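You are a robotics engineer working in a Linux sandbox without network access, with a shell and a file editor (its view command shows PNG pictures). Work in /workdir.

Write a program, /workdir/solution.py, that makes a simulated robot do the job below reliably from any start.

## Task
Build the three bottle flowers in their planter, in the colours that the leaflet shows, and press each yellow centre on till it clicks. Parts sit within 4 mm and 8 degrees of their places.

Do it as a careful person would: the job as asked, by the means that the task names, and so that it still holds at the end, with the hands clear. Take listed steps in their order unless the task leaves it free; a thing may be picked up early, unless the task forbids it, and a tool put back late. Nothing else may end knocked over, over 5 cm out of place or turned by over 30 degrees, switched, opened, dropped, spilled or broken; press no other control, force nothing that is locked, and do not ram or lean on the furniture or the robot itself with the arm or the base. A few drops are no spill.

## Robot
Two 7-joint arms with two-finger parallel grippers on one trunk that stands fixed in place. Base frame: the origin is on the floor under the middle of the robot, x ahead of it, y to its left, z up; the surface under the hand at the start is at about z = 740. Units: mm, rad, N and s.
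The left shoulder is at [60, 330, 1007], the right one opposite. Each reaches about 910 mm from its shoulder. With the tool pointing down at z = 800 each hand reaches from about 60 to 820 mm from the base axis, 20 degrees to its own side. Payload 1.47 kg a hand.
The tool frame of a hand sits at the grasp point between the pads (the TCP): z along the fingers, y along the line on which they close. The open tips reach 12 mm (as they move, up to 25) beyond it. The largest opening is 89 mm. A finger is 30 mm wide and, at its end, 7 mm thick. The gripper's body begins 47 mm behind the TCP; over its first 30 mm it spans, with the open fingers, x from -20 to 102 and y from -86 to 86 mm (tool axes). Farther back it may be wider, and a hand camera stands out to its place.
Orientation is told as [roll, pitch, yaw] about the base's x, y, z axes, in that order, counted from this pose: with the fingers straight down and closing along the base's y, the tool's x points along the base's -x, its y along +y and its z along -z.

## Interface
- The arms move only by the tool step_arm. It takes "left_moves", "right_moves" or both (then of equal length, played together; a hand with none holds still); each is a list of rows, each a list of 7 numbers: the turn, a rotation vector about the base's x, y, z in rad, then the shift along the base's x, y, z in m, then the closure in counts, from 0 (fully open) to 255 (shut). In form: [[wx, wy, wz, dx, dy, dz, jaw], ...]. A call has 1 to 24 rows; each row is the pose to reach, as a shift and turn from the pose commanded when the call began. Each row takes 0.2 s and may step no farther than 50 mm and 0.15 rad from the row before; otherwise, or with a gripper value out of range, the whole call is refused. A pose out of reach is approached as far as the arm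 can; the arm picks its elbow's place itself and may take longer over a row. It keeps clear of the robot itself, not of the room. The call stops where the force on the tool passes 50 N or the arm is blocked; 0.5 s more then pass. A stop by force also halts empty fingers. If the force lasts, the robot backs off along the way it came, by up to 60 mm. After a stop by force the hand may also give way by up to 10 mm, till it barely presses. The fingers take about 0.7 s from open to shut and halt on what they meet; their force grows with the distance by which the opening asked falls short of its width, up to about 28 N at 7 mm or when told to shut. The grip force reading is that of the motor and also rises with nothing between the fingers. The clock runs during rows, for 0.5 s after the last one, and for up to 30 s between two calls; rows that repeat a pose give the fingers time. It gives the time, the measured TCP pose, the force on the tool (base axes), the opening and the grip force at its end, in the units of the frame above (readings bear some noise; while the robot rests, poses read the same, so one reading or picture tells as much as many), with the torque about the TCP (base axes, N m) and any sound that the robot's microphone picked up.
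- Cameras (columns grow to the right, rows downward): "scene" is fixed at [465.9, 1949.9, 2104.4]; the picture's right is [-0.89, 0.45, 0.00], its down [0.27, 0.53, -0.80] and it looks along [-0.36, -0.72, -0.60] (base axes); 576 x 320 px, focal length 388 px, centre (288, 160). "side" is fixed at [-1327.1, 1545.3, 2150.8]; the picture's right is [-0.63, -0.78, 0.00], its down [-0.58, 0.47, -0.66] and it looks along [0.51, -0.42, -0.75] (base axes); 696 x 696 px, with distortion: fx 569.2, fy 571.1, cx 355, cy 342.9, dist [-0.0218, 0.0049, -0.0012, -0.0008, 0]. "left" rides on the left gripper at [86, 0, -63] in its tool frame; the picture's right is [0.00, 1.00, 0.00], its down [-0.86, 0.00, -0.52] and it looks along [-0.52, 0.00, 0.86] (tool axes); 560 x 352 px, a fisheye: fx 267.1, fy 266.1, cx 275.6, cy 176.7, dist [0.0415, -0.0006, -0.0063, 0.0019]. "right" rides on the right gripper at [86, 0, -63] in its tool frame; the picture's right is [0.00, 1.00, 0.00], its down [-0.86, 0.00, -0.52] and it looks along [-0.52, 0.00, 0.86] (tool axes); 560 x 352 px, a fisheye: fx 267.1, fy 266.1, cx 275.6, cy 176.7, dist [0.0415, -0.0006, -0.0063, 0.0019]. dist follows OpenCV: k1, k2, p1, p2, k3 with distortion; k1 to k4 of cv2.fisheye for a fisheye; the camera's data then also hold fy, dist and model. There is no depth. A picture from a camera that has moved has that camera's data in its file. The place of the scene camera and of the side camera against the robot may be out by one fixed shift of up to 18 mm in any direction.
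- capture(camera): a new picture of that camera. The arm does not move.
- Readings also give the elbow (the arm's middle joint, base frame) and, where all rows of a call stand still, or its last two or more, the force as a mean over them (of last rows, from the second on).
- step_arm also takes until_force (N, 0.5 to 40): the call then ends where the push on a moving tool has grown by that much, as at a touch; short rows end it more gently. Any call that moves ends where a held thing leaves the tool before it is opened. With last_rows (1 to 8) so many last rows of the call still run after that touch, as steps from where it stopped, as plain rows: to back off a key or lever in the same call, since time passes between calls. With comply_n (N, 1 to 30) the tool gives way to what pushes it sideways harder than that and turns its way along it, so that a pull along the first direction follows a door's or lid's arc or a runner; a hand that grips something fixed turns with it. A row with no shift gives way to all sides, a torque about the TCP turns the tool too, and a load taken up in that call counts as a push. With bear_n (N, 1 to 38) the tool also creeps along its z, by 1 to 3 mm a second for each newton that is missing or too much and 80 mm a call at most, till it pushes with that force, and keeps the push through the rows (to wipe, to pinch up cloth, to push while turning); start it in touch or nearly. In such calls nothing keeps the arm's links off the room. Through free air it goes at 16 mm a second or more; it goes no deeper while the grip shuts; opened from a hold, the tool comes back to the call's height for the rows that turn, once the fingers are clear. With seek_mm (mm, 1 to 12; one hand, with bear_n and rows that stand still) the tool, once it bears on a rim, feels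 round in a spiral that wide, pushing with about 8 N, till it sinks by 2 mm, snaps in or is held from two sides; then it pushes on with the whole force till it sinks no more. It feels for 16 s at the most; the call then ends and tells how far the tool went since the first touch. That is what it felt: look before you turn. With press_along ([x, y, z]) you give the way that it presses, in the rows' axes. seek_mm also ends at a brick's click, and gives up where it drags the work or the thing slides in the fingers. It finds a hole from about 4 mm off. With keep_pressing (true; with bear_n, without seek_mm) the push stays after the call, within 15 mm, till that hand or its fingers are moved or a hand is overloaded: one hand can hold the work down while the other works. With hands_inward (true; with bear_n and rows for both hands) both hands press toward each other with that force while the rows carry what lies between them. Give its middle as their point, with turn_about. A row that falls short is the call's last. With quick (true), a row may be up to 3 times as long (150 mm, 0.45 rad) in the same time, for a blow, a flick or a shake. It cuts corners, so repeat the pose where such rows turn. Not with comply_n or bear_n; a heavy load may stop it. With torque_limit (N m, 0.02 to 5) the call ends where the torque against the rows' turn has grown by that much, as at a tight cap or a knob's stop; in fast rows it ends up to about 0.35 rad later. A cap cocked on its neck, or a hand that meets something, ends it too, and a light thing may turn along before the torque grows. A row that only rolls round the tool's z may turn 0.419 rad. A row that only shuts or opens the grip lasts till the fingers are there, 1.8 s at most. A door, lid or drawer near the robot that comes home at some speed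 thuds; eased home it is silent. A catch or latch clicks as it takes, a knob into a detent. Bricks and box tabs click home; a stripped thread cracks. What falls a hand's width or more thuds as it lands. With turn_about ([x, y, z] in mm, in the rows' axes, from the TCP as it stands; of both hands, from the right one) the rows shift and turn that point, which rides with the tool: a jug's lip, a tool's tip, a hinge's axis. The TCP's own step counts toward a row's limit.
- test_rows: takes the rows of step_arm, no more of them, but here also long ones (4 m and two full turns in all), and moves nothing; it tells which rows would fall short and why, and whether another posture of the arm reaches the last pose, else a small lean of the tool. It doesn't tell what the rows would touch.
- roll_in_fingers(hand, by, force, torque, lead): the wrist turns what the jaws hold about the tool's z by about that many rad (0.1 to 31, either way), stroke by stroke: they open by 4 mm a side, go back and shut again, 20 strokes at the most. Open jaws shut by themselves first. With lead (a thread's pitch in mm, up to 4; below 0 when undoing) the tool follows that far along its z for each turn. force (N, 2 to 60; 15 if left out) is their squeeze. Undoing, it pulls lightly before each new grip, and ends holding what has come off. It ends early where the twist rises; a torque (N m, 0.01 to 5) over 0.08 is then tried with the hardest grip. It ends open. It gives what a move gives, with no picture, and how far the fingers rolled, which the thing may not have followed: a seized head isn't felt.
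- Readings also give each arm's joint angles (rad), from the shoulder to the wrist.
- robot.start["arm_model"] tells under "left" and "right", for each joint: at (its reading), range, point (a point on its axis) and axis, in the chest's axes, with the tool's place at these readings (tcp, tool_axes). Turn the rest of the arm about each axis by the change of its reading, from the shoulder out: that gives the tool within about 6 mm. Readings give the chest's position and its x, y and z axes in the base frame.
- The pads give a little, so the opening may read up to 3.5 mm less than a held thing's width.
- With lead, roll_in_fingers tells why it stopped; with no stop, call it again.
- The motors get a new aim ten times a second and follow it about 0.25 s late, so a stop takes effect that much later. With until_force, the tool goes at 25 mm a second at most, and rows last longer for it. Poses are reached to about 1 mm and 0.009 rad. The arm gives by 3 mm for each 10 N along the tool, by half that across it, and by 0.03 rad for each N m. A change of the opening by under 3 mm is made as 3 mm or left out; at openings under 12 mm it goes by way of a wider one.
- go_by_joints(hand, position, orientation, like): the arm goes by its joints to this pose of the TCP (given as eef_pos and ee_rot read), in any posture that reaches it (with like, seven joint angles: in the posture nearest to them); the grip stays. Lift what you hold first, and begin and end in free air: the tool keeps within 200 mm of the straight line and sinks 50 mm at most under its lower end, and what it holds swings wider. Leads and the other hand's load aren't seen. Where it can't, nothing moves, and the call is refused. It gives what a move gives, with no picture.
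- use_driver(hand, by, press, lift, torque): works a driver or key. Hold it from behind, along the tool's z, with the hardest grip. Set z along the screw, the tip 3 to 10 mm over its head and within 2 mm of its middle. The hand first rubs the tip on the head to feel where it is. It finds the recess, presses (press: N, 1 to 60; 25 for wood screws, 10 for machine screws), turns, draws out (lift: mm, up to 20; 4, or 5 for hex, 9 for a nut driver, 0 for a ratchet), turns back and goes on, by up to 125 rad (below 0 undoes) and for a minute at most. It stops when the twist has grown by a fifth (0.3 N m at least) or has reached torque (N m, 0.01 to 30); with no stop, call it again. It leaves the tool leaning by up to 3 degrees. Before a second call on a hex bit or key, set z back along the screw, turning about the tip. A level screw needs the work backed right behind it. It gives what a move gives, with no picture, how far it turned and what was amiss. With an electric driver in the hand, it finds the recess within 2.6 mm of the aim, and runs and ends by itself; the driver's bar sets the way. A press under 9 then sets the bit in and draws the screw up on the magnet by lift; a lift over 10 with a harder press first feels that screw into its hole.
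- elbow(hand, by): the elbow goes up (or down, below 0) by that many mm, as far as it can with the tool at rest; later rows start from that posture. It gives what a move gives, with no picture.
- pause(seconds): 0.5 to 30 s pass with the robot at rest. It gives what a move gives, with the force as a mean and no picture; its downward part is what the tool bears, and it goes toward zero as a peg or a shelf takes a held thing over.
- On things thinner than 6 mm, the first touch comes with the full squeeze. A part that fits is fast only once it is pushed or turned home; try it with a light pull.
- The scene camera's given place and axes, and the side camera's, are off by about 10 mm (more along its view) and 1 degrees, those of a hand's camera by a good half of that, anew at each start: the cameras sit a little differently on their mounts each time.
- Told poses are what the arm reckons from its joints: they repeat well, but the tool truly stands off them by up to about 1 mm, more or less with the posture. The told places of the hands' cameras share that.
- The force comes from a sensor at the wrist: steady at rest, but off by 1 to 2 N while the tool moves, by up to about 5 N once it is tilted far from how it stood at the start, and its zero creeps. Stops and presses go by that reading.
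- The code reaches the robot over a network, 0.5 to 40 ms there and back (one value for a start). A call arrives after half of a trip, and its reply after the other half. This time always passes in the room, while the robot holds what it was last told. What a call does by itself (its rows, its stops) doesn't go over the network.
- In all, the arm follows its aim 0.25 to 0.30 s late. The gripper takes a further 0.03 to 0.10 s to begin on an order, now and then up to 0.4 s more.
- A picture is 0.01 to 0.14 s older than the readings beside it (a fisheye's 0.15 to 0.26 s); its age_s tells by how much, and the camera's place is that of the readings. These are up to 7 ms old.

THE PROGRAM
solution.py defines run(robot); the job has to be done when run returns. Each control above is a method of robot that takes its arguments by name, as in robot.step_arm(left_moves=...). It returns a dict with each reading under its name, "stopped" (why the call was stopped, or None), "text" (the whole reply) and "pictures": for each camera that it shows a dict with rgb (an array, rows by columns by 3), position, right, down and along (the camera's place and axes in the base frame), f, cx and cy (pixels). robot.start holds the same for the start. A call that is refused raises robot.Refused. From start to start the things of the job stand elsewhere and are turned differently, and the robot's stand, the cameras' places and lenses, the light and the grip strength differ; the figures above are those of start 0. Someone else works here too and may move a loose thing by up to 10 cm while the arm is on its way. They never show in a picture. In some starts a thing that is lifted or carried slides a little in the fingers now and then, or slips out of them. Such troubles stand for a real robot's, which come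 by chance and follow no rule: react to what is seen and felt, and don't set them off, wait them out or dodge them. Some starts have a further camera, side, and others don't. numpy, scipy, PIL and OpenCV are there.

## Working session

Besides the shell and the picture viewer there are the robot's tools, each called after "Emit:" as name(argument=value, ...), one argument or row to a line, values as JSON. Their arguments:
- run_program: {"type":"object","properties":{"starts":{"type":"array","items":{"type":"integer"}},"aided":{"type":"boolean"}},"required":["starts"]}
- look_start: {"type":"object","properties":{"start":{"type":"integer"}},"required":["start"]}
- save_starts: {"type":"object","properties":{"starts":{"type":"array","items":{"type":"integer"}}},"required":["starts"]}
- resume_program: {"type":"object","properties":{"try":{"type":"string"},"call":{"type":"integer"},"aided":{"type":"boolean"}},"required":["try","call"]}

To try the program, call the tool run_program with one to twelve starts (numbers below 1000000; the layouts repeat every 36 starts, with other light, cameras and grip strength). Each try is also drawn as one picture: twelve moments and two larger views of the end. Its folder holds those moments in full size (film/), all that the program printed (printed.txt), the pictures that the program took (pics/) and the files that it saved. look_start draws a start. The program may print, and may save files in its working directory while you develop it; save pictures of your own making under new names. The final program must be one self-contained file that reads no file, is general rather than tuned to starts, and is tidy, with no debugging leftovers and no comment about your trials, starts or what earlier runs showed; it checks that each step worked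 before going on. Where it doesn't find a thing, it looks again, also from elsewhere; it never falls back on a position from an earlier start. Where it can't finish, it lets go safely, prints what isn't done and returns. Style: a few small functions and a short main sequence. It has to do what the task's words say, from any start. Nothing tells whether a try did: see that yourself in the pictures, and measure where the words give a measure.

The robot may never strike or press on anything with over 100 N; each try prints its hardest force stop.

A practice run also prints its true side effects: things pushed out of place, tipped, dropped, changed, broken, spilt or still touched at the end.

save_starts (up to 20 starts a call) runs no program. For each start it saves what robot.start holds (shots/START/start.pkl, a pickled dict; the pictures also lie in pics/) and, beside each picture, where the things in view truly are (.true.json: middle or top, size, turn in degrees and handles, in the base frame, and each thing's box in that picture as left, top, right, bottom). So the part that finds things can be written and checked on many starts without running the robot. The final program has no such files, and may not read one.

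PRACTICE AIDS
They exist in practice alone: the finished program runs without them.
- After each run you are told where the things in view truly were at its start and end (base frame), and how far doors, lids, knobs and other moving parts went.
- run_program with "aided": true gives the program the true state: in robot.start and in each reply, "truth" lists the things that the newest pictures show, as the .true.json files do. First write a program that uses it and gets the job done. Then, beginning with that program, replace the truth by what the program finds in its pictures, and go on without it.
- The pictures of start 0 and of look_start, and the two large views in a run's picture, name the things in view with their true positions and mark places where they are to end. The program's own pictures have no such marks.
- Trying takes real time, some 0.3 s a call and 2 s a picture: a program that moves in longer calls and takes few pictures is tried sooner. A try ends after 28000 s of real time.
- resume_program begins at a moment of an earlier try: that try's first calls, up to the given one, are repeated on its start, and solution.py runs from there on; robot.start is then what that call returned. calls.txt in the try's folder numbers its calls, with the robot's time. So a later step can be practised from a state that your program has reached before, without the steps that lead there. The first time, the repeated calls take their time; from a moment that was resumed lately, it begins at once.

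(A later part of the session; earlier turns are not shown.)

View /workdir/v/b.png

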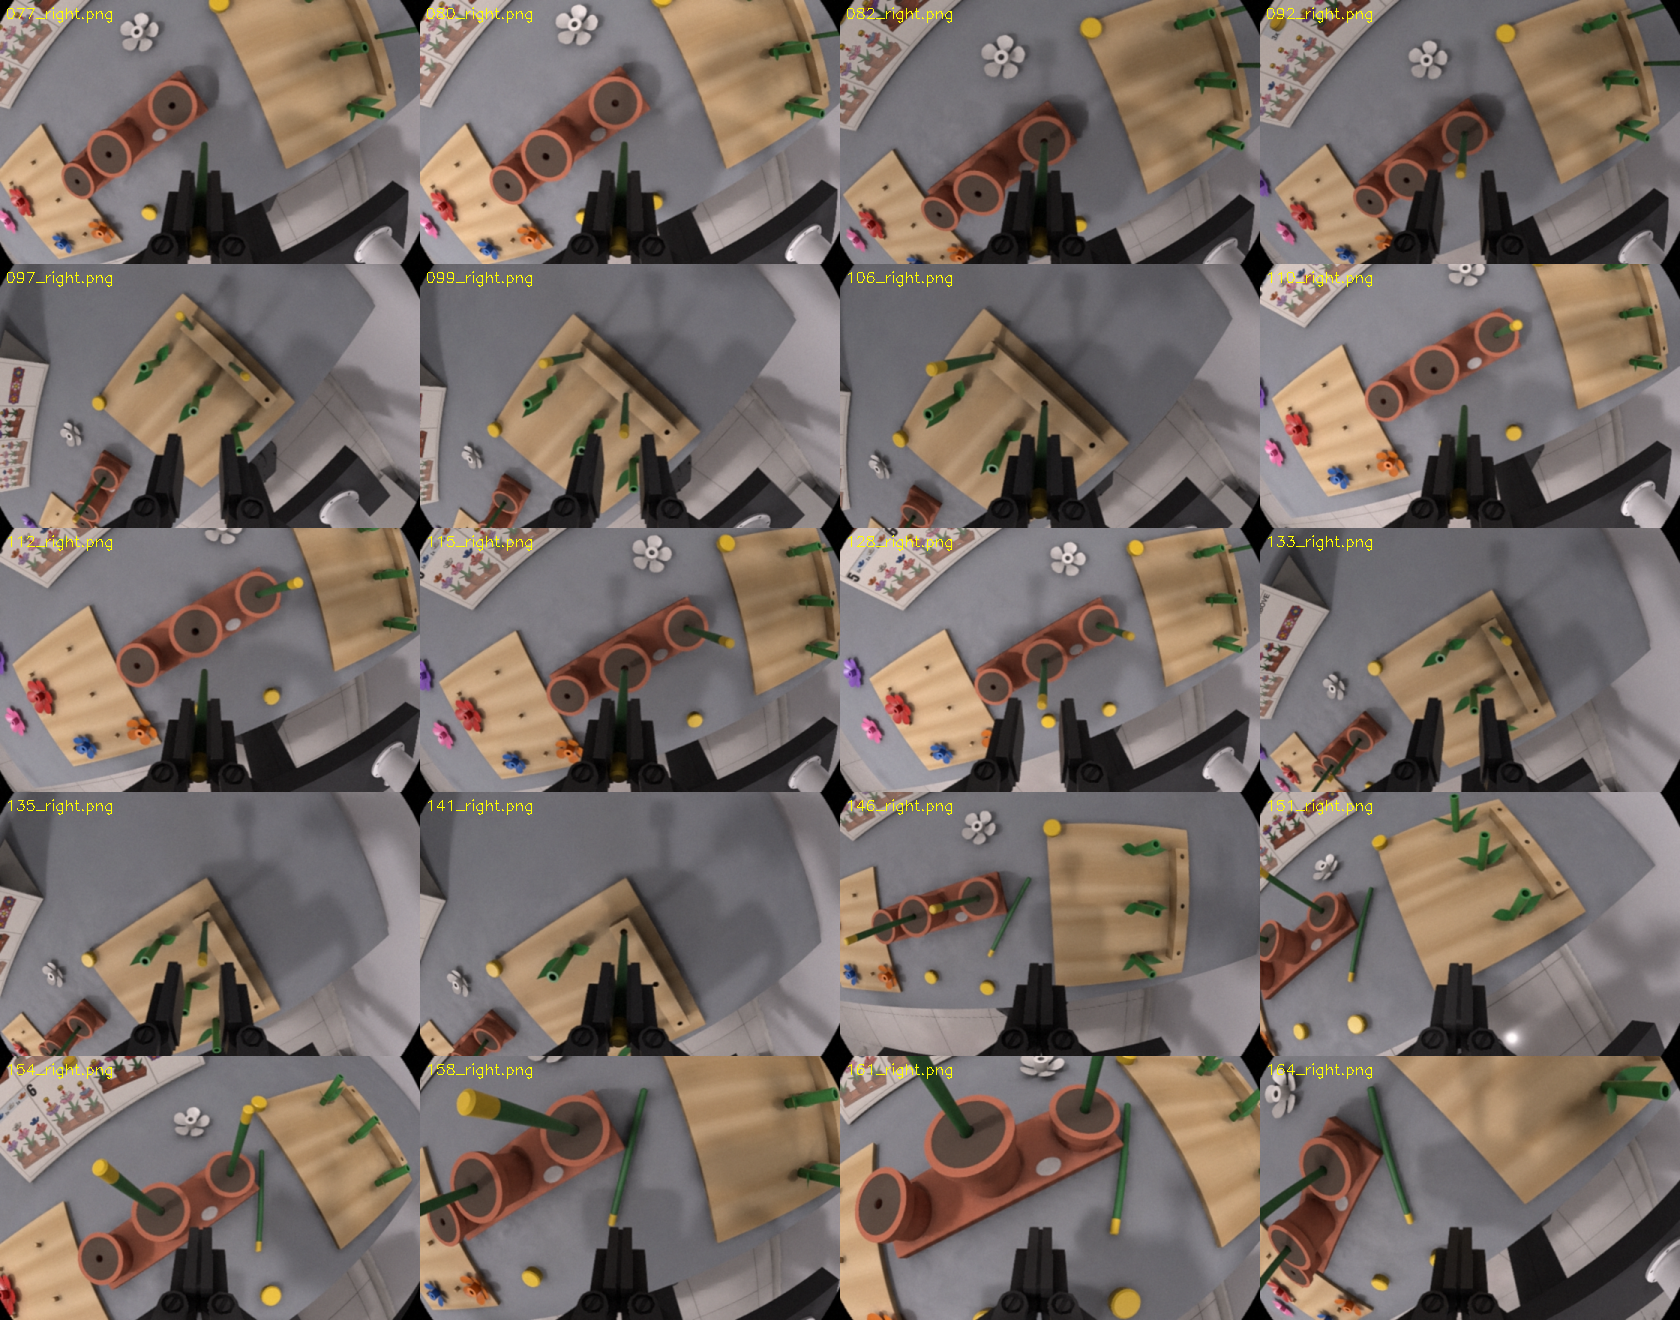

